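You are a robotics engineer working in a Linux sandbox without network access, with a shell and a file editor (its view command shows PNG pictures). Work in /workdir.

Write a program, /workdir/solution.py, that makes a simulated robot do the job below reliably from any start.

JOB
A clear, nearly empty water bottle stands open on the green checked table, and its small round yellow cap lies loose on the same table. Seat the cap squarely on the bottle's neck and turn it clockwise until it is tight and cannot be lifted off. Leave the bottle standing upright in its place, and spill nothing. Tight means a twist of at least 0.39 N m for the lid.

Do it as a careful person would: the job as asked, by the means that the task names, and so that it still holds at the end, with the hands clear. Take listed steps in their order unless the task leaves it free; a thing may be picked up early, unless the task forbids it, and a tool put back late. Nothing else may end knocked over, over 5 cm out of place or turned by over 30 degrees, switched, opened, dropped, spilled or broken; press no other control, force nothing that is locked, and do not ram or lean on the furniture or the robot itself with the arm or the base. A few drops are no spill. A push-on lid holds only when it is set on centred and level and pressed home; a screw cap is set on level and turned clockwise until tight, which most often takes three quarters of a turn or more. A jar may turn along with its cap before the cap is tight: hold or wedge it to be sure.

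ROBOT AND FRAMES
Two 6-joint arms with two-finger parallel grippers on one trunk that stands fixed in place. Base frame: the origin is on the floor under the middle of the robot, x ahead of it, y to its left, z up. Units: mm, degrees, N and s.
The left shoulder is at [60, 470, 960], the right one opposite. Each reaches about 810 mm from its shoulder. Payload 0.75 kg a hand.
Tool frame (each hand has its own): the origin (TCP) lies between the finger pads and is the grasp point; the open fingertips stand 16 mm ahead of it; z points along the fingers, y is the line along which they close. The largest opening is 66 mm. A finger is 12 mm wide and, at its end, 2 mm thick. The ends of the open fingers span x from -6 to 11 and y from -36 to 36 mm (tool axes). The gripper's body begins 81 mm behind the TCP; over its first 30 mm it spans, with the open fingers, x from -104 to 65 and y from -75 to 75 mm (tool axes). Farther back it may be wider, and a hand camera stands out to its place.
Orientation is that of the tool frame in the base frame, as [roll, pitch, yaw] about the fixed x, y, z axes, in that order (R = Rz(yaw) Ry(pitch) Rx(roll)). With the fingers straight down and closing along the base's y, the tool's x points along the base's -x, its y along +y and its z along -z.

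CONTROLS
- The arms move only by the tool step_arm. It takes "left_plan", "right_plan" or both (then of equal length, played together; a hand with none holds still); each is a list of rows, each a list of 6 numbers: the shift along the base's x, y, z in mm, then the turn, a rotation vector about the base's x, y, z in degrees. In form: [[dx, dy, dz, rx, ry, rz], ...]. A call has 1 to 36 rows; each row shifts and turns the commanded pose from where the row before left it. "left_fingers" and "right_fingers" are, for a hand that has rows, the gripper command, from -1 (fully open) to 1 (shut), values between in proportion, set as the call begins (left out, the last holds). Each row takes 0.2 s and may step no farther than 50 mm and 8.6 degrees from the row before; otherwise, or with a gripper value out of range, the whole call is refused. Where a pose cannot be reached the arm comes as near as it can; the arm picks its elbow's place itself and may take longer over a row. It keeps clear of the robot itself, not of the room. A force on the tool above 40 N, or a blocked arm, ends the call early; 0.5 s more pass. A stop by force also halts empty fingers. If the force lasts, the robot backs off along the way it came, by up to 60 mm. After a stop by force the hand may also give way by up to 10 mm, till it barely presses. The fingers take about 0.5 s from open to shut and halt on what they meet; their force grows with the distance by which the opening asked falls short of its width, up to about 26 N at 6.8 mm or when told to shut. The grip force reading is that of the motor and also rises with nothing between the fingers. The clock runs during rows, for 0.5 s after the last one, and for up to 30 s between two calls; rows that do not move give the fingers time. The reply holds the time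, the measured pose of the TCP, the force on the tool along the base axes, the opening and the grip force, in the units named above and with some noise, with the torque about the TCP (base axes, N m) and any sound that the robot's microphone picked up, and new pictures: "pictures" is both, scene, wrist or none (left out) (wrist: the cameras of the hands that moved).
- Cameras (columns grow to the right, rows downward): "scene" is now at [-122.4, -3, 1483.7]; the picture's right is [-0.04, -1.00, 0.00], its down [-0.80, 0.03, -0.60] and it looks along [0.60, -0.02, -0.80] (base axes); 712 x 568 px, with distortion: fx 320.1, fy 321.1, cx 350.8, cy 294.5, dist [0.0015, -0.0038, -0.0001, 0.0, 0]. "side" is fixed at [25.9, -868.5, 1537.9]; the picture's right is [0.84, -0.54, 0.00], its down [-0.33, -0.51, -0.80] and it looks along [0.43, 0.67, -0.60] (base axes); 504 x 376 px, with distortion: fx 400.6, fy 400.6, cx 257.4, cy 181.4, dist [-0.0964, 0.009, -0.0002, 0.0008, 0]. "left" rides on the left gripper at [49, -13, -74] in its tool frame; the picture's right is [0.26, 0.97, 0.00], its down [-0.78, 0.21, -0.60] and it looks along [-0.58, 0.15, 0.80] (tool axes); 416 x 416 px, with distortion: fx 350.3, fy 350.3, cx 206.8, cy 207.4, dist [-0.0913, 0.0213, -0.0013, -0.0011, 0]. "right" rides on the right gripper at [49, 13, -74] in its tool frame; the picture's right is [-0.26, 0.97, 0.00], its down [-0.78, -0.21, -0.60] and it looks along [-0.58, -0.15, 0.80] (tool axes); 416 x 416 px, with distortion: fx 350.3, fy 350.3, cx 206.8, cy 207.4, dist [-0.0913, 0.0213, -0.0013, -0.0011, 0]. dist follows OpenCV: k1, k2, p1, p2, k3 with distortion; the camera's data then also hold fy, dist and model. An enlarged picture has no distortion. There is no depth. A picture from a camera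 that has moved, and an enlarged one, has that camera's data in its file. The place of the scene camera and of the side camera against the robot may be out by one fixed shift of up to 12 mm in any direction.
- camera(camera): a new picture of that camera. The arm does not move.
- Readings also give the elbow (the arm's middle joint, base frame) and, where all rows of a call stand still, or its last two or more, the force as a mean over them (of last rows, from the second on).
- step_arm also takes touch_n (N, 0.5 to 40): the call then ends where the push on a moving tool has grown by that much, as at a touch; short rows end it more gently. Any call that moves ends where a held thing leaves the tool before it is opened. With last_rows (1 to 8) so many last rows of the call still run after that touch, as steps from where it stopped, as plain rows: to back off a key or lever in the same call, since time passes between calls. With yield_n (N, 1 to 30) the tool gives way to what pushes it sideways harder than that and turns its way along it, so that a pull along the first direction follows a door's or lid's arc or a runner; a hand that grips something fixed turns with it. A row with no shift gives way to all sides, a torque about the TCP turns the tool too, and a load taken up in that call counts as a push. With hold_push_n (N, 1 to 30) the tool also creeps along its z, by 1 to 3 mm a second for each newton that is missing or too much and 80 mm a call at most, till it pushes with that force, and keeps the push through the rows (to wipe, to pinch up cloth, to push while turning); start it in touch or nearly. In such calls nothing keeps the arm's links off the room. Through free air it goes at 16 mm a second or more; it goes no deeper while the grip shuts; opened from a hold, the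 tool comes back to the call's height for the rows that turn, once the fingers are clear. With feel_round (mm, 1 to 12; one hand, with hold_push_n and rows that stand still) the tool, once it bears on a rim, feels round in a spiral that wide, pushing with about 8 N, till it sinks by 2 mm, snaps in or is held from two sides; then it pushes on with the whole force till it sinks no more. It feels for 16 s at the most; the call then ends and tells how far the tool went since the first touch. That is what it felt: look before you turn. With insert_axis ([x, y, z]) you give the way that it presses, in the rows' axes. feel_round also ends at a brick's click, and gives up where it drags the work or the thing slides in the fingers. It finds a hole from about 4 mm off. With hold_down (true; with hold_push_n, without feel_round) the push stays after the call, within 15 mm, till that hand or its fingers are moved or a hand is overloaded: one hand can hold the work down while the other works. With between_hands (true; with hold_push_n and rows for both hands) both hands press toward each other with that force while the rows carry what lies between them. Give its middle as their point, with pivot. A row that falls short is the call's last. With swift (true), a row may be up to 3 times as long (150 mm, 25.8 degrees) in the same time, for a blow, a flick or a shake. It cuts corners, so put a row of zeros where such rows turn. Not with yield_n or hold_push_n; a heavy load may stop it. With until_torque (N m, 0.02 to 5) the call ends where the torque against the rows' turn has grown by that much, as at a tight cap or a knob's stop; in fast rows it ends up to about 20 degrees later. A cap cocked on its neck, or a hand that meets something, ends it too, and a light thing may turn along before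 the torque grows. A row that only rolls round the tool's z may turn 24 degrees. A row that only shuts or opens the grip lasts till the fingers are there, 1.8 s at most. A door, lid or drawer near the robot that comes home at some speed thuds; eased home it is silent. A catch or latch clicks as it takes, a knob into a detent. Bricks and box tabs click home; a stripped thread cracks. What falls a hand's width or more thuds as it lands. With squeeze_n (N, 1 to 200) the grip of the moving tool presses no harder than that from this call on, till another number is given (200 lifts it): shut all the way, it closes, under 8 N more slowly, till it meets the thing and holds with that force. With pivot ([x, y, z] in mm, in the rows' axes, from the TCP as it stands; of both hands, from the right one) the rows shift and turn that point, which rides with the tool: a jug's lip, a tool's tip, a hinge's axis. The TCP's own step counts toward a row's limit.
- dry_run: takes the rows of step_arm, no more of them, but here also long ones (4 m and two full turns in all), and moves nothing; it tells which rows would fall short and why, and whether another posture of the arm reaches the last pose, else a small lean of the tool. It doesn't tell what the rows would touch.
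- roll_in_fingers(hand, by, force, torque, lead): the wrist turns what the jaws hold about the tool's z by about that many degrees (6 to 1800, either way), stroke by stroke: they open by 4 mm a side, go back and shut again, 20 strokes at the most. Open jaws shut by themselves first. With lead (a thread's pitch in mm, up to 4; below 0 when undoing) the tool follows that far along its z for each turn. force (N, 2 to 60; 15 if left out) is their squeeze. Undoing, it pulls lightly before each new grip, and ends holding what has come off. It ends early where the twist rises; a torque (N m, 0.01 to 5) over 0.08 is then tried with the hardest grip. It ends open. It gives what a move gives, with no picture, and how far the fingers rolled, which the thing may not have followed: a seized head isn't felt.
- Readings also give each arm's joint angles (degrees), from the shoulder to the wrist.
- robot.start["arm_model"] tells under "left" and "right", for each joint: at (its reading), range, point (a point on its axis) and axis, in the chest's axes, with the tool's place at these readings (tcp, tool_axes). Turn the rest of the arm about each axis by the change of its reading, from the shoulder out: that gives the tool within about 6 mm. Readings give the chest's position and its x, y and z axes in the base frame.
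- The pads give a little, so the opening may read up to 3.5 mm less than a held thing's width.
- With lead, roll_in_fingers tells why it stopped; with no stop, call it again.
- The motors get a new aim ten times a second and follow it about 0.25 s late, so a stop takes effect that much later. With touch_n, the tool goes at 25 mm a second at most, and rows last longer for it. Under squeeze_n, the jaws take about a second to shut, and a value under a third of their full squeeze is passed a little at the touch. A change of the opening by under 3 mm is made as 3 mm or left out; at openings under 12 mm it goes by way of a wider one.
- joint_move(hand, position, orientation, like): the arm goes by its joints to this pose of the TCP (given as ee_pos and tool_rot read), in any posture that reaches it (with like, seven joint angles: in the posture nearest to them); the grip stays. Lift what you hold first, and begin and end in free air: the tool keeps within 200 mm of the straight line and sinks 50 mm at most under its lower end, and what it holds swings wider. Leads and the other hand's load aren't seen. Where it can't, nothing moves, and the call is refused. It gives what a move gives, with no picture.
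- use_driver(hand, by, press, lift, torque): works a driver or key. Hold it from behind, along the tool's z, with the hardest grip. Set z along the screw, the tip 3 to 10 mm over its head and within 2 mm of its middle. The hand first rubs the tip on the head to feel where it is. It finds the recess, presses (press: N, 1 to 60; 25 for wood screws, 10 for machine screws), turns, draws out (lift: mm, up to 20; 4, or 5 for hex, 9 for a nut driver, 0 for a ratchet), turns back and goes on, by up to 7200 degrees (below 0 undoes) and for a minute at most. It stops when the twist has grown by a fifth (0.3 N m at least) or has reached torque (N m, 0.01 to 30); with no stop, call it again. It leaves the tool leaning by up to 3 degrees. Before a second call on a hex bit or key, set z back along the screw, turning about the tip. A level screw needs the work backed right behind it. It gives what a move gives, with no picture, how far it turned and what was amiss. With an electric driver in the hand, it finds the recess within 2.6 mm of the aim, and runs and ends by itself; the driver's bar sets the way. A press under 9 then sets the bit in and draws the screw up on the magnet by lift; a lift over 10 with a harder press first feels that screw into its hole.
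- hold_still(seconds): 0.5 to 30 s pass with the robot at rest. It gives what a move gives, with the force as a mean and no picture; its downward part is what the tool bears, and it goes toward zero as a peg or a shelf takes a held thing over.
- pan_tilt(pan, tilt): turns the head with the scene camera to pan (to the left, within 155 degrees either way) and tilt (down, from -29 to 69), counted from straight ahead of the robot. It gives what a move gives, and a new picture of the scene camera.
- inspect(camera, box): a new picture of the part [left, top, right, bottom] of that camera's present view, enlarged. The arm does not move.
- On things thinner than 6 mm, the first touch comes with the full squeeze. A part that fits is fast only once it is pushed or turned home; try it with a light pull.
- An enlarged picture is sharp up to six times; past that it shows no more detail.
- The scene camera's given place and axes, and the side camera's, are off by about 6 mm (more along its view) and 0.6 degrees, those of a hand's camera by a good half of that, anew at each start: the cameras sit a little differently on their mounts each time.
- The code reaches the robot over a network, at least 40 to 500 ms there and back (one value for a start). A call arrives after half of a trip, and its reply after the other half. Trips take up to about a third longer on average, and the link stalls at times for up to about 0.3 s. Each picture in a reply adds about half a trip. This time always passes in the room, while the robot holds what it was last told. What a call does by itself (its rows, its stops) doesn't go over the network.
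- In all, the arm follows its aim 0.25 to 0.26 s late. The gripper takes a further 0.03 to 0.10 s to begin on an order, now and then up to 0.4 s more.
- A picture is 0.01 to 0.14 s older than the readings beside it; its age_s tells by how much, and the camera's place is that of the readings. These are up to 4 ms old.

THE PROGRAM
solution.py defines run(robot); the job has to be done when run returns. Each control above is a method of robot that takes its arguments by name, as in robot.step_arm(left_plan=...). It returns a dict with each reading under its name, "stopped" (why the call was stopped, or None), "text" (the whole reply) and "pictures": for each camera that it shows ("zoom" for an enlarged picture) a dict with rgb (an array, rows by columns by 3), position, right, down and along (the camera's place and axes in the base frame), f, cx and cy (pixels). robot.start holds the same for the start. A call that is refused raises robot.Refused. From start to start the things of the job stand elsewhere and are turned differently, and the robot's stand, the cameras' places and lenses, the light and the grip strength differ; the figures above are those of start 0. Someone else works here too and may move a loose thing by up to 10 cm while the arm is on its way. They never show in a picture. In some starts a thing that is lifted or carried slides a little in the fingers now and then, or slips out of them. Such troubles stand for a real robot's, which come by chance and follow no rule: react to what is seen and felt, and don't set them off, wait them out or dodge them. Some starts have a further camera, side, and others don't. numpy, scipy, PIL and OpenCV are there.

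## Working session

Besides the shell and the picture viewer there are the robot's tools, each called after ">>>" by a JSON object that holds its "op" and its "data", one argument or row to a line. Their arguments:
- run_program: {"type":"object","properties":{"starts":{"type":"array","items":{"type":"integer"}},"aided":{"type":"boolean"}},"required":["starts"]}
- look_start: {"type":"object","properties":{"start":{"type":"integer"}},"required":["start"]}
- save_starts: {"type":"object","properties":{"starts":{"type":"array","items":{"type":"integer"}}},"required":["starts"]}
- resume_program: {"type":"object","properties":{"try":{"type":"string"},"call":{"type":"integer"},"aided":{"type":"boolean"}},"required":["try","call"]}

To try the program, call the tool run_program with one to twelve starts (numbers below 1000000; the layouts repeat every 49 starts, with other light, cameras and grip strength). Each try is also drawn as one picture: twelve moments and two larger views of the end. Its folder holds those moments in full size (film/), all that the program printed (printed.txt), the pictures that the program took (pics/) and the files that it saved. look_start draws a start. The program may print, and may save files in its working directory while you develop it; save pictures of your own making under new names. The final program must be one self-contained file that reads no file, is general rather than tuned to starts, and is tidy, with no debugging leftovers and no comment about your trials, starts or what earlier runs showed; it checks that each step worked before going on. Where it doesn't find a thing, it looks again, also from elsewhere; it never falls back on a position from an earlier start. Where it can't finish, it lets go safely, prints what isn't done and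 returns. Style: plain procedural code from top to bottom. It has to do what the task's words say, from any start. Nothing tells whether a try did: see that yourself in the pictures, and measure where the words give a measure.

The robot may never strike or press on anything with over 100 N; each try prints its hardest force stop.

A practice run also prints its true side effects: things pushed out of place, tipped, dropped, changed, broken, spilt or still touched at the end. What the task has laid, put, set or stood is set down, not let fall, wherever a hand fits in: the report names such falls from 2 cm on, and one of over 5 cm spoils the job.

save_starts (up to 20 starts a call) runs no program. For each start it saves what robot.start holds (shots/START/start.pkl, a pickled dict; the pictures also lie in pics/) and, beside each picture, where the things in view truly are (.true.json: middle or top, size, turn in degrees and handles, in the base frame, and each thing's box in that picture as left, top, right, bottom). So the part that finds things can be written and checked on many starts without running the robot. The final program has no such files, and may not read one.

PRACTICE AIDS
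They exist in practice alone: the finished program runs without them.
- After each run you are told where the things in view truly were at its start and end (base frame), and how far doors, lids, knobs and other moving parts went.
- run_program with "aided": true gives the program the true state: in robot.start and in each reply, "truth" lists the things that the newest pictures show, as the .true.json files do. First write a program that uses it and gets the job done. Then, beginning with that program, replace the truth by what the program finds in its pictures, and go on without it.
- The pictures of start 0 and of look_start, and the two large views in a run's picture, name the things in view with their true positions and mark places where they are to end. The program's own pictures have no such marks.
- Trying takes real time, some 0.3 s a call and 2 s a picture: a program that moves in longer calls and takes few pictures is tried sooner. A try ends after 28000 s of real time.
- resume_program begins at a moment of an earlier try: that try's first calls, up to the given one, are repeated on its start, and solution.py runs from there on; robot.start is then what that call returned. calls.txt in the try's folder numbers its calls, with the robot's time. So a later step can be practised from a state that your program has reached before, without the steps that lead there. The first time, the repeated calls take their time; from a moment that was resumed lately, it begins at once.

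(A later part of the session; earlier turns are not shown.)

View /workdir/runs/034_start34/film.png

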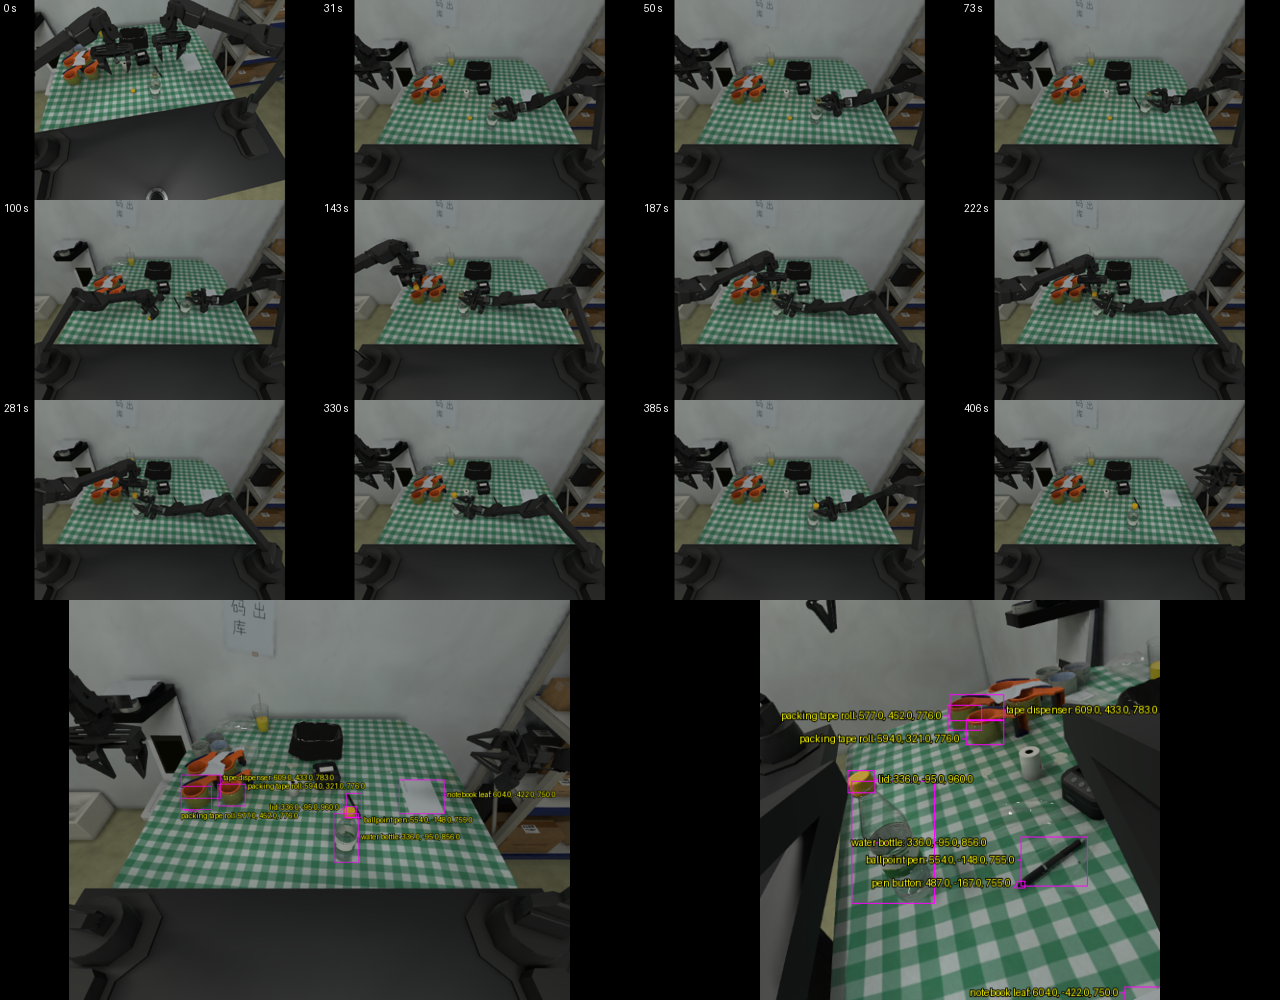

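```bash
cd /workdir && wc -l dev/core.py dev/job.py dev/harness.py && cat b.sh && cat dev/core.py
```

```text
  502 dev/core.py
  548 dev/job.py
   42 dev/harness.py
 1092 total
#!/bin/sh
cd /workdir; cat "$@" dev/harness.py > solution.py; python3 -m py_compile solution.py
"""Screw the loose yellow cap onto the open water bottle."""

import cv2
import numpy as np
from scipy import ndimage
from scipy.optimize import least_squares
from scipy.spatial.transform import Rotation

# The things of the job (mm). Shapes are stacks of circles: (radius, height above the middle).
# The bottle is clear, so it is found by the yellow ring on its neck.
TABLE_Z = 750.0
CAP_Z = TABLE_Z + 6.5
RING_Z = TABLE_Z + 199.0
CAP = ((15.6, -6.5), (15.6, 5.0), (14.4, 6.5))
RING = ((15.7, -2.2), (15.7, 2.0))
CAPPED = ((15.7, -2.2), (15.6, 16.2), (14.4, 17.7))
CAP_ON_RIM = 20.5
CAP_ON_THREAD = 14.0
TIGHT = 0.39

# Where the ring and the cap lie in the hands (tool axes), and places on the table (x, y).
NECK_GRIP = np.array([17.0, 0.0, 4.0])
CAP_GRIP = np.array([1.5, 0.0, 12.0])
WORK_SPOT = np.array([425.0, 140.0])
WORK_YAW = 75.0
CAP_SPOT = np.array([420.0, 370.0])
CARRY_HEIGHT = 22.0
# Where the cap waits over the ring: a little toward the left shoulder, since the arm reaches outward as it sinks.
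HOVER = np.array([-0.3, 1.0, CAP_ON_RIM + 4.0])

# The robot (mm, degrees).
SHOULDER = {"left": np.array([60.0, 470.0, 960.0]), "right": np.array([60.0, -470.0, 960.0])}
UPPER_ARM = np.array([60.0, 0.0, 300.0])
FOREARM = 300.0
HAND = 199.75
FINGER_CORNERS = np.array([[8.5, -33.3, 16.0], [8.5, 33.3, 16.0]])
FRICTION_BAND = np.array([0.2, 0.85, 0.45, 0.3, 0.25, 0.35])
CREEP_TIME = 20.0
UP = np.array([0.0, 0.0, 1.0])
STILL = [0.0] * 6

state = {}


class Setback(Exception):
    """A step did not work, but it can be tried again."""


class CannotFinish(Exception):
    """A step failed in a way that trying again does not mend."""


# ---------------------------------------------------------------- geometry

def turn(vector):
    """Rotation matrix of a rotation vector in degrees."""
    return Rotation.from_rotvec(vector, degrees=True).as_matrix()


def turn_vector(matrix):
    return Rotation.from_matrix(matrix).as_rotvec(degrees=True)


def fingers_down(yaw, tilt=0.0):
    """Tool axes with the fingers down, leaning outward by tilt; the camera looks toward yaw."""
    return turn([0, 0, yaw]) @ turn([0, 180.0 - tilt, 0])


def fingers_level(yaw, rise=0.0):
    """Tool axes with the fingers pointing toward yaw and upward by rise, and the camera on top."""
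    return turn([0, 0, yaw]) @ turn([0, -rise, 0]) @ np.array([[0.0, 0, 1], [0, -1, 0], [1, 0, 0]])


def tool_pose(hand, joints):
    upper = turn([0, 0, joints[0]]) @ turn([0, joints[1], 0])
    fore = upper @ turn([0, joints[2], 0])
    axes = fore @ Rotation.from_euler("ZYZ", joints[3:], degrees=True).as_matrix()
    return SHOULDER[hand] + upper @ UPPER_ARM + fore[:, 2] * FOREARM + axes[:, 2] * HAND, axes


def wrist_reach(hand, position, axes):
    return np.linalg.norm(position - HAND * axes[:, 2] - SHOULDER[hand])


def joint_angles(hand, position, axes):
    """The six joint angles of a tool pose, signed as on the right arm."""
    wrist = position - HAND * axes[:, 2] - SHOULDER[hand]
    upper = np.linalg.norm(UPPER_ARM)
    span = min(np.linalg.norm(wrist), upper + FOREARM - 0.01)
    crank = np.arctan2(UPPER_ARM[0], UPPER_ARM[2])
    at_shoulder = np.arccos((upper ** 2 + span ** 2 - FOREARM ** 2) / (2 * upper * span))
    at_elbow = np.arccos((upper ** 2 + FOREARM ** 2 - span ** 2) / (2 * upper * FOREARM))
    arm = np.degrees([np.arctan2(wrist[1], wrist[0]),
                      np.arctan2(np.hypot(*wrist[:2]), wrist[2]) - at_shoulder - crank,
                      np.pi - at_elbow + crank])
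    fore = turn([0, 0, arm[0]]) @ turn([0, arm[1] + arm[2], 0])
    return np.r_[arm, Rotation.from_matrix(fore.T @ axes).as_euler("ZYZ", degrees=True)]


# ---------------------------------------------------------------- moving

def call(control, **arguments):
    state["reply"] = getattr(state["robot"], control)(**arguments)
    return state["reply"]


def reading(hand, name):
    return state["reply"][hand + "_" + name]


def read_pose(hand):
    axes = Rotation.from_euler("xyz", reading(hand, "tool_rot"), degrees=True).as_matrix()
    return np.array(reading(hand, "ee_pos"), float), axes


def pose(hand):
    """The TCP as it is read, with the axes that the tool truly has."""
    position, axes = read_pose(hand)
    return position, state["lean"][hand] @ axes


def step(hand, rows, fingers=None, **options):
    if fingers is not None:
        options[hand + "_fingers"] = float(fingers)
    return call("step_arm", **{hand + "_plan": [[float(v) for v in row] for row in rows]}, **options)


def joint_rows(hand, changes):
    """The rows that change the joints' aims by these angles, one after the other, and then rest."""
    joints = joint_angles(hand, *read_pose(hand))
    poses = [tool_pose(hand, joints + total) for total in np.cumsum([np.zeros(6), *changes], axis=0)]
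    return [np.r_[new[0] - old[0], turn_vector(new[1] @ old[1].T)] for old, new in zip(poses, poses[1:])] + [STILL] * 2


def lead_of(hand):
    """How far each joint's aim is ahead of the joint. Joints at rest creep up to their aims."""
    lead, since = state["lead"][hand]
    return lead * np.exp((since - state["reply"]["clock"]) / CREEP_TIME)


def move(hand, position, axes, pace=30.0):
    """Go straight to a pose, leading each joint by its friction band. Tells why it stopped early."""
    start, start_axes = read_pose(hand)
    shift, swing = position - start, turn_vector(state["lean"][hand].T @ axes @ start_axes.T)
    count = int(np.clip(np.ceil(max(np.linalg.norm(shift) / pace, np.linalg.norm(swing) / 6.0)), 1, 33))
    joints, lead, changes = joint_angles(hand, start, start_axes), lead_of(hand), []
    for share in np.arange(1, count + 1) / count:
        onward = joint_angles(hand, start + share * shift, turn(share * swing) @ start_axes)
        new_lead = np.clip(lead + 4.0 * (onward - joints), -FRICTION_BAND, FRICTION_BAND)
        changes.append(onward - joints + new_lead - lead)
        joints, lead = onward, new_lead
    stopped = step(hand, joint_rows(hand, changes))["stopped"]
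    lead = np.clip(lead + joints - joint_angles(hand, *read_pose(hand)), -FRICTION_BAND, FRICTION_BAND)
    state["lead"][hand] = (np.zeros(6) if stopped else lead, state["reply"]["clock"])
    return stopped


def go(hand, position, axes, within=12.0, pace=30.0):
    """Move through free air and trim until the readings are within that many mm of the pose."""
    for _ in range(5):
        stopped = move(hand, position, axes, pace)
        if stopped:
            raise Setback("the %s arm was %s" % (hand, stopped))
        now, now_axes = pose(hand)
        miss = np.linalg.norm((position - now) * [1.0, 1.0, 0.7])
        if miss < within and np.linalg.norm(turn_vector(axes @ now_axes.T)) < 0.6 + 0.4 * within:
            return
    if miss > 15.0:
        raise Setback("the %s hand does not reach %s" % (hand, np.round(position)))


def bear_down(hand, share):
    """Take the lead off the joints but for a push downward, so that the hand does not creep up."""
    lead = share * FRICTION_BAND * [0, 1, 1, 0, 0, 0]
    step(hand, joint_rows(hand, [(lead - lead_of(hand)) / 4.0] * 4))
    state["lead"][hand] = (lead, state["reply"]["clock"])


def set_fingers(hand, opening):
    step(hand, [STILL] * 5, fingers=1.0 - opening / 33.0)
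    return reading(hand, "opening")


# ---------------------------------------------------------------- seeing

def snap(camera):
    return state["robot"].camera(camera=camera)["pictures"][camera]


def enlarge(camera, view, points, least):
    """A new, enlarged view of the part of a camera's view that holds these points."""
    pixels = project(view, points)
    size = np.array(view["rgb"].shape[1::-1])
    half = np.minimum(max(np.ptp(pixels, axis=0).max(), least) * size / size[1], size) / 2.0
    middle = np.clip((pixels.min(axis=0) + pixels.max(axis=0)) / 2.0, half, size - half)
    box = [int(v) for v in np.r_[middle - half, middle + half]]
    return as_view(camera, state["robot"].inspect(camera=camera, box=box)["pictures"]["zoom"])


def as_view(camera, picture):
    """A picture with its colours balanced and, for a hand camera, its calibrated place and axes."""
    place = np.array(picture["position"], float)
    axes = Rotation.from_matrix(np.column_stack([picture[k] for k in ("right", "down", "along")])).as_matrix()
    if camera in SHOULDER:
        tcp, tool = read_pose(camera)
        place = tcp + state["lean"][camera] @ (place - tcp + tool @ state["mount"][camera])
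        axes = state["lean"][camera] @ axes
    lens = np.array([[picture["f"], 0, picture["cx"]], [0, picture.get("fy", picture["f"]), picture["cy"]], [0, 0, 1]])
    rgb = picture["rgb"].astype(np.float32)
    if "dist" in picture:
        darkest = cv2.blur(rgb, (3, 3)).min(axis=2)
        white = np.median(rgb[darkest >= np.percentile(darkest, 96)], axis=0)
        state["gain"][camera] = (150.0 / np.maximum(white, 1.0)).astype(np.float32)
    return {"rgb": rgb * state["gain"][camera], "place": place, "axes": axes, "lens": lens,
            "dist": np.array(picture.get("dist", np.zeros(5)), float)}


def project(view, points):
    local = (np.atleast_2d(points) - view["place"]) @ view["axes"]
    flat = local[:, :2] / np.maximum(local[:, 2:], 1.0)
    square = np.sum(flat ** 2, axis=1, keepdims=True)
    k1, k2, p1, p2 = view["dist"][:4]
    flat = flat * (1 + k1 * square + k2 * square ** 2 + 2 * flat @ [[p2], [p1]]) + square * [p2, p1]
    return flat * np.diag(view["lens"])[:2] + view["lens"][:2, 2]


def rays(view, pixels):
    flat = cv2.undistortPoints(np.array(pixels, float).reshape(-1, 1, 2), view["lens"], view["dist"])[:, 0]
    directions = np.c_[flat, np.ones(len(flat))] @ view["axes"].T
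    return directions / np.linalg.norm(directions, axis=1, keepdims=True)


def on_level(view, pixels, height):
    """Where the rays of these pixels meet a level plane."""
    directions = rays(view, pixels)
    return view["place"] + directions * (height - view["place"][2]) / np.minimum(directions[:, 2:], -0.02)


def colours(rgb):
    return cv2.split(cv2.GaussianBlur(rgb, (0, 0), 0.8) + 3.0)


def cloth_pattern(rgb):
    """How green each pixel is, and which pixels may show the cloth."""
    red, green, blue = colours(rgb)
    pattern = np.log(green / red)
    usable = (green > 0.4 * np.percentile(green, 90)) & (blue > 0.85 * red) & (pattern > -0.15)
    near = np.ones((25, 25), np.uint8)
    usable &= cv2.dilate(cv2.GaussianBlur(pattern * usable, (0, 0), 2), near, iterations=2) > 0.28
    return pattern, cv2.erode(usable.astype(np.uint8), np.ones((3, 3), np.uint8)) > 0


def map_cloth(view):
    """The cloth's checks as seen from straight above (2 mm a cell), blurred and sharp, with slopes."""
    x, y = np.mgrid[100:1000:2.0, -600:600:2.0]
    pixels = project(view, np.c_[x.ravel(), y.ravel(), np.full(x.size, TABLE_Z)]).astype(np.float32)
    pattern, usable = cloth_pattern(cv2.remap(view["rgb"], pixels.reshape(*x.shape, 2), None, cv2.INTER_LINEAR))
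    weight = usable.astype(np.float32)
    layers = {}
    for name, blur in (("blurred", 3.5), ("sharp", 0.8)):
        layer = cv2.GaussianBlur(pattern * weight, (0, 0), blur) / (cv2.GaussianBlur(weight, (0, 0), blur) + 1e-3)
        layers[name] = np.dstack([layer, *np.gradient(layer, 2.0), weight])
    return layers


def cloth_at(points, layer):
    cells = ((points[None, :, 1::-1] - [-600.0, 100.0]) / 2.0).astype(np.float32)
    return cv2.remap(state["cloth"][layer], cells, None, cv2.INTER_LINEAR)[0]


def align_to_cloth(place, directions, seen, spread):
    """Shift and turn a camera until its rays meet the map's checks, from a small patch outward."""
    swing, agreement = np.eye(3), 0.0
    for radius in np.repeat([55, 80, 120, 180, 260, 900, 1000], 5):
        chosen = spread < radius
        ray = directions[chosen] @ swing.T
        offsets = ray * (TABLE_Z - place[2]) / np.minimum(ray[:, 2:], -0.05)
        cloth = cloth_at(place + offsets, "sharp" if radius == 1000 else "blurred")
        on = cloth[:, 3] > 0.9
        if on.sum() < 50:
            return 0.0, place, swing
        cloth, ray, offsets, value = cloth[on], ray[on], offsets[on], seen[chosen][on]
        scale = cloth[:, 0].std() + 1e-6
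        error = (cloth[:, 0] - cloth[:, 0].mean()) / scale - (value - value.mean()) / (value.std() + 1e-6)
        slope = np.c_[cloth[:, 1:3], -np.sum(cloth[:, 1:3] * ray[:, :2], axis=1) / ray[:, 2]] / scale
        jacobian = np.c_[slope, np.radians(np.cross(offsets, slope))]
        weighted = jacobian.T / (1 + (error / 0.7) ** 2)
        change = -np.linalg.solve(weighted @ jacobian + np.diag([0.05] * 3 + [2.0] * 3), weighted @ error)
        place, swing = place + change[:3], turn(change[3:]) @ swing
        agreement = np.mean(abs(error) < 0.6)
    return agreement, place, swing


def calibrate_lean(hand, picture):
    """Find the hand's true tilt and yaw from the checks that its camera sees. Tells its true height."""
    view = as_view(hand, picture)
    pattern, usable = cloth_pattern(view["rgb"])
    pixels = np.argwhere(usable[2::5, 2::5])[:, ::-1] * 5 + 2
    if len(pixels) < 400:
        return None
    directions = rays(view, pixels)
    points = on_level(view, pixels, TABLE_Z)
    keep = (directions[:, 2] < -0.36) & (cloth_at(points, "sharp")[:, 3] > 0.9)
    if keep.sum() < 400:
        return None
    directions, points, seen = directions[keep], points[keep], pattern[pixels[keep, 1], pixels[keep, 0]]
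    shifts = np.mgrid[-32:33:4.0, -32:33:4.0, 0:1].reshape(3, -1).T
    results = []
    for seed in points[np.linspace(0, len(points) - 1, 7).astype(int)[1:-1]]:
        spread = np.linalg.norm(points - seed, axis=1)
        patch = spread < 55
        value = seen[patch] - seen[patch].mean()
        shift = max(shifts, key=lambda s: value @ cloth_at(points[patch] + s, "blurred")[:, 0])
        results.append(align_to_cloth(view["place"] + shift, directions, seen, spread))
    agreement, place, swing = max(results, key=lambda result: result[0])
    lean = swing @ state["lean"][hand]
    note("lean", hand, np.round([r[0] for r in results], 2), turn_vector(lean), place - view["place"], len(seen))
    if agreement < 0.6 or np.linalg.norm(turn_vector(lean)) > 18.0:
        return None
    state["lean"][hand] = lean
    tcp = read_pose(hand)[0]
    return place[2] + (swing @ (tcp - view["place"]))[2]


def calibrate_mount(hand, picture):
    """Find where the camera sits on the hand from the corners of the open fingertips."""
    view = as_view(hand, picture)
    tcp, axes = pose(hand)
    brightness = np.maximum(cv2.GaussianBlur(view["rgb"][..., 1], (0, 0), 0.8), state["brightest"][hand])
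    state["brightest"][hand] = brightness
    corners = []
    for corner in FINGER_CORNERS:
        outward = [1.0, -np.sign(corner[1]), 1.0]
        expected, beyond = project(view, tcp + np.array([corner, corner + outward]) @ axes.T)
        left, top = np.round(expected).astype(int) - 40
        patch = brightness[top:top + 80, left:left + 80]
        labels = ndimage.label(patch < 0.6 * np.percentile(patch, 4) + 0.4 * np.percentile(patch, 65))[0]
        if not labels.any():
            return False
        finger = np.argwhere(labels == 1 + np.argmax(np.bincount(labels.ravel())[1:]))[:, ::-1] + [left, top]
        ahead = finger @ (beyond - expected) / np.linalg.norm(beyond - expected)
        corners.append(finger[ahead > ahead.max() - 1.5].mean(axis=0))
    fit = least_squares(lambda shift: (project(view, tcp + (FINGER_CORNERS - shift) @ axes.T) - corners).ravel(),
                        np.zeros(3))
    note("mount", hand, state["mount"][hand] + fit.x, fit.fun)
    if abs(fit.fun).max() > 2.5 or np.linalg.norm(state["mount"][hand] + fit.x) > 16.0:
        return False
    state["mount"][hand] = state["mount"][hand] + fit.x
    return True


def yellow_blobs(rgb, grain):
    """The pixels of each yellow patch, without threads that are thinner than twice grain pixels."""
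    red, green, blue = colours(rgb)
    hue = (green - blue) / np.maximum(red - blue, 1.0)
    coloured = (red - blue > 0.3 * (red + blue)) & (red - blue > 20)
    yellow = coloured & (hue > 0.45) & (hue < 0.88)
    core = ndimage.distance_transform_edt(yellow & (hue > 0.52) & (hue < 0.8)) > grain
    # Where orange things meet green ones, their colours blend to yellow.
    orange, margin = ndimage.binary_opening(coloured & (hue < 0.42), np.ones((3, 3))), 2.6 * grain + 1.0
    if orange.any():
        core &= ndimage.distance_transform_edt(~orange) > margin + 1.0
    if not core.any():
        return []
    labels, count = ndimage.label(ndimage.distance_transform_edt(~core) <= margin)
    return [np.argwhere(yellow & (labels == k + 1))[:, ::-1] for k in range(count)]


def pixels_per_mm(view, point):
    return view["lens"][0, 0] / np.linalg.norm(point - view["place"])


def large_blobs(view, point):
    scale = pixels_per_mm(view, point)
    return [blob for blob in yellow_blobs(view["rgb"], 0.6 * scale) if len(blob) > 25 * scale ** 2]


def largest_piece(blob):
    mask = np.zeros(blob.max(axis=0) + 1, bool)
    mask[blob[:, 0], blob[:, 1]] = True
    labels = ndimage.label(mask, np.ones((3, 3)))[0][blob[:, 0], blob[:, 1]]
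    return blob[labels == np.argmax(np.bincount(labels))]


def shape_points(shape, radius_scale=1.0):
    angles = np.linspace(0, 2 * np.pi, 72, endpoint=False)
    circle = np.c_[np.cos(angles), np.sin(angles), 0 * angles]
    return radius_scale * np.vstack([radius * circle + height * UP for radius, height in shape])


def outline(view, blob, point, part):
    """How far a blob reaches in each direction of the picture. Part 1 is the top, -1 the foot, 0 all."""
    angles = np.linspace(0, 2 * np.pi, 72, endpoint=False)
    sides = np.array([np.cos(angles), np.sin(angles)])
    upward = np.diff(project(view, [point, point + UP]), axis=0)[0]
    sides = sides[:, part * upward @ sides > -0.2 * np.linalg.norm(upward)]
    reach = blob @ sides
    rim = blob[reach.argmax(axis=0)]
    whole = np.all((rim > 1) & (rim < np.array(view["rgb"].shape[1::-1]) - 2), axis=1)
    return {"view": view, "sides": sides[:, whole], "reach": reach.max(axis=0)[whole] + 0.2,
            "tolerance": 0.5 + 0.25 * pixels_per_mm(view, point)}


def misfit(edge, points):
    return (np.max(project(edge["view"], points) @ edge["sides"], axis=0) - edge["reach"]) / edge["tolerance"]


def robust_fit(errors, start):
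    rough = least_squares(errors, start, loss="soft_l1").x
    return least_squares(errors, rough, loss="cauchy")


def sighting(view, shape, guess, within, part=0):
    """The place of a yellow thing of this shape, within that many mm of the guess, or None."""
    points, blobs, found = shape_points(shape), large_blobs(view, guess), []
    if shape is RING:
        # Yellow things in the background may cling to the ring.
        blobs += [largest_piece(blob) for blob in blobs]
    for blob in blobs:
        filled = len(blob) / max(cv2.contourArea(cv2.convexHull(blob.astype(np.int32))), 1.0)
        start = view["place"] + np.linalg.norm(guess - view["place"]) * rays(view, [blob.mean(axis=0)])[0]
        # The far side of the ring is seen through the neck, which shifts it.
        edge = outline(view, blob, start, -1 if shape is RING else part)
        if (filled < 0.78) != (shape is RING) or np.linalg.norm(start - guess) > within + 15 or len(edge["reach"]) < 25:
            continue
        fit = robust_fit(lambda shift: misfit(edge, start + shift + points), np.zeros(3))
        middle, share = start + fit.x, np.sum(abs(fit.fun) < 1.5) / max(len(fit.fun), 40)
        note("fit", {CAP: "cap", RING: "ring", CAPPED: "capped"}[shape], len(blob), round(filled, 2), middle, round(share, 2))
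        if share > 0.6 and np.linalg.norm(middle - guess) < within and abs(middle[2] - guess[2]) < 45:
            found.append((share - np.linalg.norm(middle - guess) / 100.0, middle))
    return max(found, key=lambda rated: rated[0])[1] if found else None


def look(hand, shape, guess, within, part=0, height=None):
    """Calibrate a hand camera anew and measure a thing with it, on the level of its height if that is known."""
    picture = snap(hand)
    if reading(hand, "opening") > 64.0:
        calibrate_mount(hand, picture)
    calibrate_lean(hand, picture)
    view = as_view(hand, picture)
    wide = enlarge(hand, view, guess + shape_points(RING, 1.2 + within / 22.0), 70)
    place = sighting(wide, shape, guess, within, part)
    if place is None:
        return None
    if within >= 30.0 or np.linalg.norm(place - guess) > 6.0:
        fine = sighting(enlarge(hand, view, place + shape_points(shape, 1.5), 70), shape, place, 45.0, part)
        place = place if fine is None else fine
    return place if height is None else on_level(view, project(view, place), height)[0]


def search(camera, shape, height):
    """Look over the table for a thing whose middle is at this height. Gives its rough place or None."""
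    whole = view = as_view(camera, snap(camera))
    if camera == "scene":
        view = enlarge(camera, whole, [[x, y, TABLE_Z] for x in (230, 900) for y in (-330, 330)], 100)
        if "cloth" not in state:
            state["cloth"] = map_cloth(view)
    guesses = [on_level(view, [blob.mean(axis=0)], height)[0] for blob in yellow_blobs(view["rgb"], 1.0)]
    for guess in sorted(guesses, key=lambda place: np.hypot(place[0] - 450, place[1])):
        if np.hypot(guess[0] - 450, guess[1]) < 430:
            close = enlarge(camera, whole, [guess], 95)
            middle = sighting(close, shape, guess, 70.0)
            if middle is not None:
                return on_level(close, project(close, middle), height)[0]
    return None


def cap_and_ring(camera, ring, guess, part):
    """Tell the cap from the ring below it, even where they touch. Gives the ring and the cap's edge, or None."""
    view = enlarge(camera, as_view(camera, snap(camera)), ring + guess / 2 + shape_points(RING, 1.8), 95)
    scale = pixels_per_mm(view, ring)
    centre, between = project(view, [ring, ring + guess / 2])
    blobs = [blob for blob in large_blobs(view, ring) if np.linalg.norm(blob.mean(axis=0) - between) < 35 * scale]
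    upward = project(view, ring + UP)[0] - centre
    upward /= np.linalg.norm(upward) * scale
    foot = [blob[(blob - centre) @ upward < 4.0] for blob in blobs]
    top = [blob[(blob - centre) @ upward > 10.0] for blob in blobs if np.max((blob - centre) @ upward) > 16.0]
    if not top or sum(map(len, foot)) < 15 * scale ** 2:
        return None
    edge, points = outline(view, np.vstack(foot), ring, -1), shape_points(RING)
    fit = robust_fit(lambda shift: np.r_[misfit(edge, ring + shift + points), shift / 10.0], np.zeros(3))
    note("fit neck", camera, fit.x, round(np.mean(abs(fit.fun) < 1.5), 2))
    edge = outline(view, np.vstack(top), ring + guess, part)
    return (ring + fit.x, edge) if len(edge["reach"]) >= 15 else None


def cap_over_neck(ring_by_head, guess):
    """The held cap's offset from the ring and its tilt, from the right hand and the head, or None."""
    sights = [cap_and_ring("right", state["ring"], guess, -1), cap_and_ring("scene", ring_by_head, guess, 1)]
    if None in sights:
        return None
    hinge, points = pose("left")[1][:, 1], shape_points(CAP)

    def errors(offset, tilt):
        placed = offset + points @ turn(tilt * hinge).T
        return np.concatenate([misfit(edge, ring + placed) for ring, edge in sights] + [[tilt / 10.0]])

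    level = least_squares(lambda offset: errors(offset, 0.0), guess, loss="soft_l1").x
    fit = least_squares(lambda values: errors(values[:3], values[3]), np.r_[level, 0.0], loss="cauchy",
                        bounds=(np.r_[level - 6.0, -20.0], np.r_[level + 6.0, 20.0]))
    note("cap over neck", np.round(fit.x, 2).tolist(), "share", round(np.mean(abs(fit.fun) < 1.5), 2), len(fit.fun))
    return (fit.x[:3], fit.x[3] * hinge) if np.mean(abs(fit.fun) < 1.5) > 0.45 else None
```

```bash
cd /workdir && cat dev/job.py
```

```text
# ---------------------------------------------------------------- steps for either hand

def park(hand):
    if hand == "left":
        go(hand, np.array([330.0, 420.0, 1100.0]), fingers_down(0))
    else:
        go(hand, np.array([420.0, -400.0, 1100.0]), fingers_level(75))


def let_go(hand):
    """Open the hand, draw it straight back from whatever it is near, and park it."""
    set_fingers(hand, 66.0)
    position, axes = pose(hand)
    if position[2] < 1020.0:
        position = position - 90.0 * axes[:, 2]
        go(hand, position, axes, pace=15.0)
        if hand == "right":
            go(hand, np.r_[position[:2], 1080.0], axes)
    park(hand)


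def holds(hand):
    return 18.0 < reading(hand, "opening") < 62.0 and reading(hand, "grasp_force") > 8.0


def locate(shape, height):
    """Look for a thing with the head, then with the free left hand from above. Gives its place or None."""
    for pan, tilt in ((0, 48), (10, 42), (-10, 54)):
        call("pan_tilt", pan=pan, tilt=tilt)
        place = search("scene", shape, height)
        if place is not None:
            return place
    if not holds("left"):
        for x, y, yaw in ((300, 300, -50), (480, 330, -90), (260, 140, -20)):
            go("left", np.array([x, y, 1100.0]), fingers_down(yaw))
            calibrate_lean("left", snap("left"))
            place = search("left", shape, height)
            if place is not None:
                break
        park("left")
    return place


def grip(hand, shape, place, axes, standoffs, part=0):
    """Close in on the cap or the neck, measuring it anew at each stop, and shut the fingers on it."""
    in_hand, way_out = (CAP_GRIP, 0.0 * UP) if hand == "left" else (NECK_GRIP, 0.22 * UP)
    for stop in range(len(standoffs) + 5):
        back = standoffs[stop] if stop < len(standoffs) else 0.0
        go(hand, place - axes @ in_hand + back * (way_out - axes[:, 2]), axes, 4.0 if back else 1.3, 15.0)
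        place = look(hand, shape, place, 20.0, part)
        if place is None:
            raise Setback("the thing before the %s hand is not where it was" % hand)
        position, now_axes = pose(hand)
        miss = abs((place - position) @ now_axes - in_hand).max()
        note("in hand", (place - position) @ now_axes)
        if miss < 1.8:
            break
    if miss > 4.0:
        raise Setback("the %s hand does not settle round the thing" % hand)
    bear_down(hand, 0.0)
    set_fingers(hand, 40.0)
    if not 24.0 < set_fingers(hand, 0.0) < 38.0:
        raise Setback("the %s hand has missed its grip" % hand)
    return place


def set_down(hand):
    """Lower the hand until the table stops what it holds, take the push off again, and open it."""
    position, axes = pose(hand)
    go(hand, position - 5.0 * UP, axes)
    # Until the hand has begun to sink, a stall may be the joints' slack instead of the table.
    push, enough = 0.0, 27.0
    for _ in range(17):
        if reading(hand, "force")[2] > 18.0:
            push = enough
        if push >= enough:
            break
        height = pose(hand)[0][2]
        if step(hand, [[0, 0, -2.0, 0, 0, 0]] * 3 + [STILL])["stopped"]:
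            push = 0.0
            break
        sunk = height - pose(hand)[0][2]
        push, enough = (6.0 - sunk, 9.0) if sunk > 3.5 else (push + 6.0 - sunk, enough)
    else:
        raise Setback("the %s hand does not find the table" % hand)
    step(hand, [[0, 0, min(push, 14.0) / 2, 0, 0, 0]] * 2)
    set_fingers(hand, 66.0)


# ---------------------------------------------------------------- the bottle

def bottle_yaw(ring, liked=WORK_YAW):
    """The direction nearest to the liked one from which the right arm takes the bottle with ease."""
    def strain(yaw):
        axes = fingers_level(yaw)
        total = 0.2 * abs(yaw - liked)
        for position in (ring - 15.0 * UP, ring - 150.0 * axes[:, 2]):
            joints = joint_angles("right", position, axes)
            total += max(abs(wrist_reach("right", position, axes) - 440.0) - 140.0, 0.0)
            total += 5.0 * max(abs(joints[3] - 100.0) - 60.0, 0.0) + 5.0 * max(joints[4] - 110.0, 0.0)
        return total

    return min(range(40, 125, 5), key=strain)


def hand_yaw():
    forward = pose("right")[1][:, 2]
    return np.degrees(np.arctan2(forward[1], forward[0]))


def bottle_shape():
    return CAPPED if state["cap"] in ("started", "tight") else RING


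def grip_neck(axes, standoffs=()):
    state["ring"] = grip("right", bottle_shape(), state["ring"], axes, standoffs)
    bear_down("right", 0.7)


def free_right_hand():
    if holds("right"):
        set_down("right")
    let_go("right")


def take_bottle(yaw=WORK_YAW, rise=0.0):
    """Find the bottle wherever it stands now and grip its neck, the fingers pointing up by rise."""
    for lead_in in (80.0, 65.0, 95.0, 50.0, 80.0):
        seen = locate(bottle_shape(), RING_Z)
        if seen is None:
            raise CannotFinish("the bottle is not to be seen standing on the table")
        try:
            axes = fingers_level(bottle_yaw(seen, yaw), rise)
            go("right", seen - 150.0 * axes[:, 2] + 140.0 * UP, axes)
            for height in (85.0, 40.0, 120.0):
                go("right", seen - 150.0 * axes[:, 2] + height * UP, axes)
                ring = look("right", bottle_shape(), seen, 65.0)
                if ring is not None:
                    state["ring"] = ring
                    return grip_neck(axes, (lead_in, 35.0))
            raise Setback("the bottle is not where the head saw it")
        except Setback as trouble:
            print("Taking the bottle again:", trouble)
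            let_go("right")
    raise CannotFinish("the bottle could not be gripped")


def grip_bottle_anew(yaw, rise=0.0):
    """Stand the bottle where it is and grip its neck again."""
    try:
        if not holds("right"):
            raise Setback("the right hand is empty")
        set_down("right")
        position, axes = pose("right")
        state["ring"] = np.r_[(position + axes @ NECK_GRIP)[:2], state["ring"][2]]
        grip_neck(fingers_level(yaw, rise))
    except Setback as trouble:
        print("Taking the bottle again:", trouble)
        let_go("right")
        take_bottle(yaw, rise)


def check_bottle_held(opening):
    """Feel and see that the neck still lies in the right hand as it was gripped."""
    position, axes = pose("right")
    gripped = position + axes @ NECK_GRIP
    ring = None if abs(reading("right", "opening") - opening) > 3.0 else look("right", bottle_shape(), gripped, 29.0)
    position, axes = pose("right")
    if ring is None or (ring - position) @ axes[:, 0] < NECK_GRIP[0] - 8.0:
        raise Setback("the bottle has slid in the fingers")


def carry_bottle(spot, yaw):
    """Carry the bottle low over the table to a spot, in short legs with a check after each."""
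    for _ in range(15):
        try:
            position, axes = pose("right")
            start, start_yaw = position + axes @ NECK_GRIP + CARRY_HEIGHT * UP, hand_yaw()
            way, opening = np.r_[spot - start[:2], 0.0], reading("right", "opening")
            for share in np.r_[np.linspace(0.0, 1.0, int(np.linalg.norm(way) / 40.0) + 2), 1.0]:
                axes = fingers_level(start_yaw + share * (yaw - start_yaw))
                go("right", start + share * way - axes @ NECK_GRIP, axes, 9.0, 12.0)
                check_bottle_held(opening)
            return
        except Setback as trouble:
            print("Gripping the bottle again:", trouble)
            grip_bottle_anew(hand_yaw())
    raise CannotFinish("the bottle could not be carried")


def at_work_spot():
    return np.linalg.norm(state["ring"][:2] - WORK_SPOT - state["skew"]) < 25.0 and abs(hand_yaw() - WORK_YAW) < 8.0


def bring_bottle_to_work():
    """Stand the bottle where both hands reach it and hold it there, the right hand tipped clear of the left."""
    for _ in range(3):
        if not at_work_spot():
            carry_bottle(WORK_SPOT + state["skew"], WORK_YAW)
        grip_bottle_anew(WORK_YAW, 8.0)
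        if at_work_spot():
            return
    raise CannotFinish("the bottle could not be brought within reach of both hands")


def grip_shoulder():
    """Shift the grip down to the bottle's wider shoulder, where it holds against the twist."""
    if reading("right", "opening") < 40.0:
        position, axes = pose("right")
        set_fingers("right", 66.0)
        go("right", position - 29.5 * UP, axes, 6.0, 6.0)
        if not 40.0 < set_fingers("right", 0.0) < 63.0:
            raise CannotFinish("the right hand has missed the bottle's shoulder")
        bear_down("right", 1.3)


# ---------------------------------------------------------------- picking up the cap

def check_cap_held():
    if not holds("left"):
        raise Setback("the cap has left the fingers")


def cap_axes(cap):
    """The most upright way for the left hand to reach the cap, and its tilt."""
    outward = cap - SHOULDER["left"]
    for tilt in (0, 8, 16, 24, 32, 40):
        axes = fingers_down(np.degrees(np.arctan2(outward[1], outward[0])), tilt)
        if wrist_reach("left", cap - axes @ CAP_GRIP, axes) < 588.0:
            return axes, tilt
    raise CannotFinish("the cap lies out of reach")


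def lay_cap_down(axes):
    """Lay the held cap on a free spot, where the left hand can take it squarely."""
    position, now_axes = pose("left")
    if position[2] > RING_Z:
        go("left", np.r_[position[:2], 1060.0], now_axes, pace=15.0)
        go("left", np.r_[CAP_SPOT, 1060.0], axes)
    for height, pace in ((120.0, 30.0), (30.0, 15.0)):
        go("left", np.r_[CAP_SPOT, CAP_Z + height] - axes @ CAP_GRIP, axes, 6.0, pace)
    set_down("left")


def free_left_hand():
    """Leave the cap on the neck if it is on its thread, else on the table, and take the hand away."""
    if state["cap"] == "held":
        state["cap"] = "loose"
        if holds("left"):
            try:
                lay_cap_down(fingers_down(0))
            except Setback as trouble:
                print("Laying the cap down:", trouble)
    let_go("left")


def take_cap_from_bottle():
    """Pick up a cap that has been left lying on the bottle's mouth. Tells whether it was there."""
    mouth = state["ring"] + np.r_[-state["skew"], CAP_ON_RIM]
    go("left", mouth + [-25.0, 0.0, 90.0], fingers_down(0))
    cap = look("left", CAP, mouth, 45.0, part=1)
    if cap is None:
        park("left")
        return False
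    grip("left", CAP, cap, fingers_down(0), (50.0, 20.0), part=1)
    state["cap"] = "held"
    go("left", cap + 80.0 * UP, fingers_down(0), pace=10.0)
    return True


def take_cap():
    """Find the cap, stand the bottle aside if it is in the way, and pick the cap up level."""
    while state["cap"] == "loose":
        cap = locate(CAP, CAP_Z)
        if cap is None and at_work_spot() and take_cap_from_bottle():
            return
        if cap is None or cap[1] - state["ring"][1] + state["skew"][1] < 200.0:
            aside = np.array([440.0, -200.0 if cap is None else min(cap[1] - 240.0, -100.0)]) + state["skew"]
            carry_bottle(aside, bottle_yaw(np.r_[aside, RING_Z]))
            grip_bottle_anew(hand_yaw())
            cap = locate(CAP, CAP_Z)
        if cap is None:
            raise CannotFinish("the cap is not to be seen on the table")
        axes = cap_axes(cap)[0]
        go("left", cap - 120.0 * axes[:, 2], axes)
        cap = look("left", CAP, cap, 50.0)
        if cap is None:
            raise Setback("the cap is not where the head saw it")
        axes, tilt = cap_axes(cap)
        cap = grip("left", CAP, cap + 0.1 * tilt * UP, axes, (60.0, 25.0))
        state["cap"] = "held"
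        go("left", cap - 120.0 * axes[:, 2], axes, pace=15.0)
        if tilt:
            lay_cap_down(axes)
            state["cap"] = "loose"
            let_go("left")
    go("left", np.array([380.0, 300.0, 1060.0]), fingers_down(0))
    check_cap_held()


# ---------------------------------------------------------------- seating the cap

def cap_place():
    position, axes = pose("left")
    return position + axes @ CAP_GRIP


def lower_anew(shift, swing=np.zeros(3)):
    """Rise and come down on the same path every time, so that friction acts alike, but shifted and turned."""
    position, axes = read_pose("left")
    aim = position + axes @ CAP_GRIP + shift - turn(swing) @ axes @ CAP_GRIP
    rise, resting = np.array([1.0, -2.5, -2.0, 1.2, 4.5, 1.2]), np.array([1, 1, 0, 1, 0, 1])
    change = (joint_angles("left", aim, turn(swing) @ axes) - joint_angles("left", position, axes)
              - resting * lead_of("left"))
    slack, shares = resting * np.sign(rise) * FRICTION_BAND, 0.78 ** np.arange(12)
    changes = [rise / 2] * 2 + [change / 2] * 2 + list(-np.outer(shares / shares.sum(), rise + slack))
    stopped = step("left", joint_rows("left", changes + [STILL] * 2 + [slack]))["stopped"]
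    state["lead"]["left"] = (np.zeros(6), 0.0)
    if stopped:
        raise Setback("the left arm was " + stopped)


def hover_over_neck(ring_by_head):
    """Look past the held cap at the neck and bring the cap over it. Gives the ring as the left hand sees it."""
    axes = fingers_down(0)
    for vantage in ((-29, -84, 170), (0, -55, 150), (-50, -110, 170), (10, -100, 150), (-30, -50, 150)):
        go("left", ring_by_head - axes @ vantage, axes, 8.0)
        ring = look("left", RING, ring_by_head, 75.0, height=RING_Z)
        if ring is not None:
            break
    else:
        raise Setback("the left hand's camera does not show the neck")
    go("left", ring - axes @ [0.0, -45.0, 75.0], axes, 6.0)
    closer = look("left", RING, ring, 30.0, height=RING_Z)
    ring = ring if closer is None else closer
    go("left", ring + (CAP_ON_RIM + 20.0) * UP - axes @ CAP_GRIP, axes, 6.0, 10.0)
    return ring


def press_cap_on(ring):
    """Lower the cap straight down. If the rim stops it short of the thread, lift it again and tell so."""
    descent = 0.0
    for depth in ((cap_place() - ring)[2] - CAP_ON_THREAD + 2.0, 4.0, 4.0):
        step("left", [[0, 0, -depth / 10, 0, 0, 0]] * 10 + [STILL] * 2)
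        descent += depth
        note("above seat", round((cap_place() - ring)[2] - CAP_ON_THREAD, 1))
        check_cap_held()
        if (cap_place() - ring)[2] < CAP_ON_THREAD + 2.0:
            return True
    step("left", [[0, 0, descent / 4, 0, 0, 0]] * 4)
    lower_anew(np.zeros(3))
    return False


def seat_cap():
    """Centre and level the cap over the rim by sight, and lower it until it rests on the thread."""
    check_cap_held()
    ring_by_head = locate(RING, RING_Z)
    if ring_by_head is None:
        raise Setback("the head does not see the neck")
    ring = hover_over_neck(ring_by_head)
    hover, tolerance, unseen, misses = HOVER, 0.6, 0, 0
    for above in (6.0, 2.0):
        lower_anew(ring + hover + above * UP - cap_place())
    for _ in range(30):
        check_cap_held()
        sight = cap_over_neck(ring_by_head, cap_place() - ring)
        if sight is None or sight[0][2] > hover[2] + 4.0:
            unseen += 1
            if unseen > 5:
                raise Setback("the cameras do not show the cap over the neck")
            lower_anew(-4.0 * UP)
            continue
        offset, tilt = sight
        ring = cap_place() - offset
        if abs(turn_vector(turn(-tilt) @ pose("left")[1] @ fingers_down(0).T)[1]) > 10.0:
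            raise Setback("the cap sits askew in the fingers")
        level = np.linalg.norm(tilt) < 3.0
        if np.hypot(*(offset - hover)[:2]) > tolerance or not level or abs(offset[2] - hover[2]) > 3.0:
            lower_anew(0.7 * (hover - offset), -0.75 * tilt * (not level))
            tolerance += 0.03
        elif press_cap_on(ring):
            return
        else:
            misses += 1
            hover = HOVER + turn([0, 0, 137.0 * misses]) @ [0.0, -0.45 * np.sqrt(misses), 0.0]
    raise Setback("the cap does not go onto the neck")


# ---------------------------------------------------------------- turning the cap

def twist():
    """The torque that the left wrist puts on the cap, clockwise from above."""
    return -read_pose("left")[1][:, 2] @ reading("left", "moment")


def wrist_roll():
    return reading("left", "joint angles")[6]


def turn_cap(angle, pace, rise=0.0, **options):
    """Turn the left hand clockwise about the upright through the cap. Tells how far it went."""
    before = wrist_roll()
    count = int(np.ceil(abs(angle) / pace))
    row = np.r_[rise * UP, -angle * state["lean"]["left"].T @ UP] / count
    step("left", [row] * count + [STILL] * 2, pivot=(read_pose("left")[1] @ CAP_GRIP).tolist(), **options)
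    return before - wrist_roll()


def regrip_cap():
    """Let go of the cap on the neck, turn the hand back and grip the cap squarely."""
    grip_shoulder()
    cap = cap_place()
    for _ in range(3):
        try:
            set_fingers("left", 66.0)
            go("left", pose("left")[0] + 12.0 * UP, pose("left")[1], 7.0)
            turn_cap(wrist_roll() - 40.5, 8.0)
            grip("left", CAP, cap, fingers_down(0), (8.0,), part=1)
            return
        except Setback as trouble:
            print("Gripping the cap again:", trouble)
    raise CannotFinish("the cap could not be gripped again on the neck")


def cap_is_fast():
    """Pull lightly at the cap: it is fast if the left hand is held back, or if the bottle comes along."""
    def gauge():
        return np.array([pose("left")[0][2], pose("right")[0][2], reading("right", "opening")])

    before = gauge()
    step("left", [[0, 0, 3.0, 0, 0, 0]] * 7 + [STILL] * 2)
    left_rise, right_rise, right_widening = gauge() - before
    note("pull", "%.0f/%.0f/%.0f" % (left_rise, right_rise, right_widening))
    step("left", [[0, 0, -3.0, 0, 0, 0]] * 7 + [STILL] * 2)
    return left_rise < 6.0 or right_rise > 3.0 or right_widening > 1.5


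def tighten_cap(running):
    """Twist the cap in small steps until it is well past tight or something slips. Tells the twist reached."""
    grip_shoulder()
    twists = [0.0]
    while len(twists) < 20 and max(twists) < 1.45 * TIGHT and np.argmax(twists) >= len(twists) - 4:
        turn_cap(2.5, 1.3)
        twists.append(twist() - running)
        note("twist", round(twists[-1], 2))
    turn_cap(-2.0, 1.0)
    return np.mean(sorted(twists)[-2:])


def screw_cap_on():
    """Turn the seated cap, stroke by stroke, until it is tight. Tells its twist."""
    turned, running, most, tries = 0.0, [], 0.0, 0
    while turned < 1100.0 and tries < 4:
        if wrist_roll() < -105.0 or not holds("left"):
            regrip_cap()
        went = turn_cap(55.0, 5.0, hold_push_n=5, until_torque=0.2)
        turned += went
        note("turned", round(turned), "twist", round(twist(), 2))
        if not state["reply"]["stopped"]:
            state["cap"] = "started"
            running.append(twist())
        elif turned > 150.0 and running:
            most, tries = max(most, tighten_cap(np.median(running))), tries + 1
            if most > 1.3 * TIGHT:
                break
            regrip_cap()
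        elif went < 20.0:
            turn_cap(-turned - 10.0, 5.0, rise=10.0)
            if holds("left") and cap_is_fast():
                raise CannotFinish("the cap has jammed on the neck")
            state["cap"] = "held"
            raise Setback("the cap caught askew on the thread")
    if most < TIGHT:
        raise CannotFinish("the cap's twist reached only %.2f N m" % most)
    if not cap_is_fast():
        raise CannotFinish("the cap lifts off")
    state["cap"] = "tight"
    return most


# ---------------------------------------------------------------- the job

def get_ready():
    """Take both hands out of the head's view and calibrate their cameras."""
    park("left")
    go("right", np.array([430.0, -430.0, 1100.0]), fingers_down(-90))
    for hand in SHOULDER:
        calibrate_mount(hand, snap(hand))
    park("right")


def cap_the_bottle():
    """Pick up the cap, bring the bottle where both hands reach it, and screw the cap on."""
    for _ in range(6):
        try:
            take_cap()
            bring_bottle_to_work()
            seat_cap()
            print("The cap is tight, with %.2f N m." % screw_cap_on())
            return
        except Setback as trouble:
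            print("Taking the cap again:", trouble)
            free_left_hand()
    raise CannotFinish("the cap could not be put on")


def put_bottle_back():
    """Stand the bottle where it was taken from, turned as it was, and see with the head that it is there."""
    if state["home"] is None:
        return
    for _ in range(3):
        if np.linalg.norm(state["ring"][:2] - state["home"]) > 8.0:
            grip_bottle_anew(hand_yaw() if holds("right") else state["home_yaw"])
            carry_bottle(state["home"], state["home_yaw"])
        free_right_hand()
        seen = locate(bottle_shape(), RING_Z)
        if seen is None:
            raise CannotFinish("the bottle is not to be seen standing on the table")
        state["ring"][:2] = seen[:2] + state["skew"]
        miss = np.linalg.norm(state["ring"][:2] - state["home"])
        if miss < 20.0:
            print("The bottle stands in its place, within %.0f mm." % np.ceil(miss))
            return
    raise CannotFinish("the bottle stands %.0f mm from its place" % miss)


def do_the_job():
    get_ready()
    take_bottle()
    # The right arm reads places a little off from where the head sees them: that is its skew.
    by_head = locate(RING, RING_Z)
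    skew = np.zeros(2) if by_head is None else (state["ring"] - by_head)[:2]
    state.update(home=state["ring"][:2].copy(), home_yaw=hand_yaw(), skew=skew)
    cap_the_bottle()


def run(robot):
    state.update(robot=robot, reply=robot.start, gain={}, cap="loose", home=None,
                 lean={hand: np.eye(3) for hand in SHOULDER}, mount={hand: np.zeros(3) for hand in SHOULDER},
                 lead={hand: (np.zeros(6), 0.0) for hand in SHOULDER}, brightest={hand: 0.0 for hand in SHOULDER})
    for part in (do_the_job, free_left_hand, put_bottle_back, free_right_hand):
        try:
            part()
        except (Setback, CannotFinish, robot.Refused) as trouble:
            print("Not done:", trouble)
```

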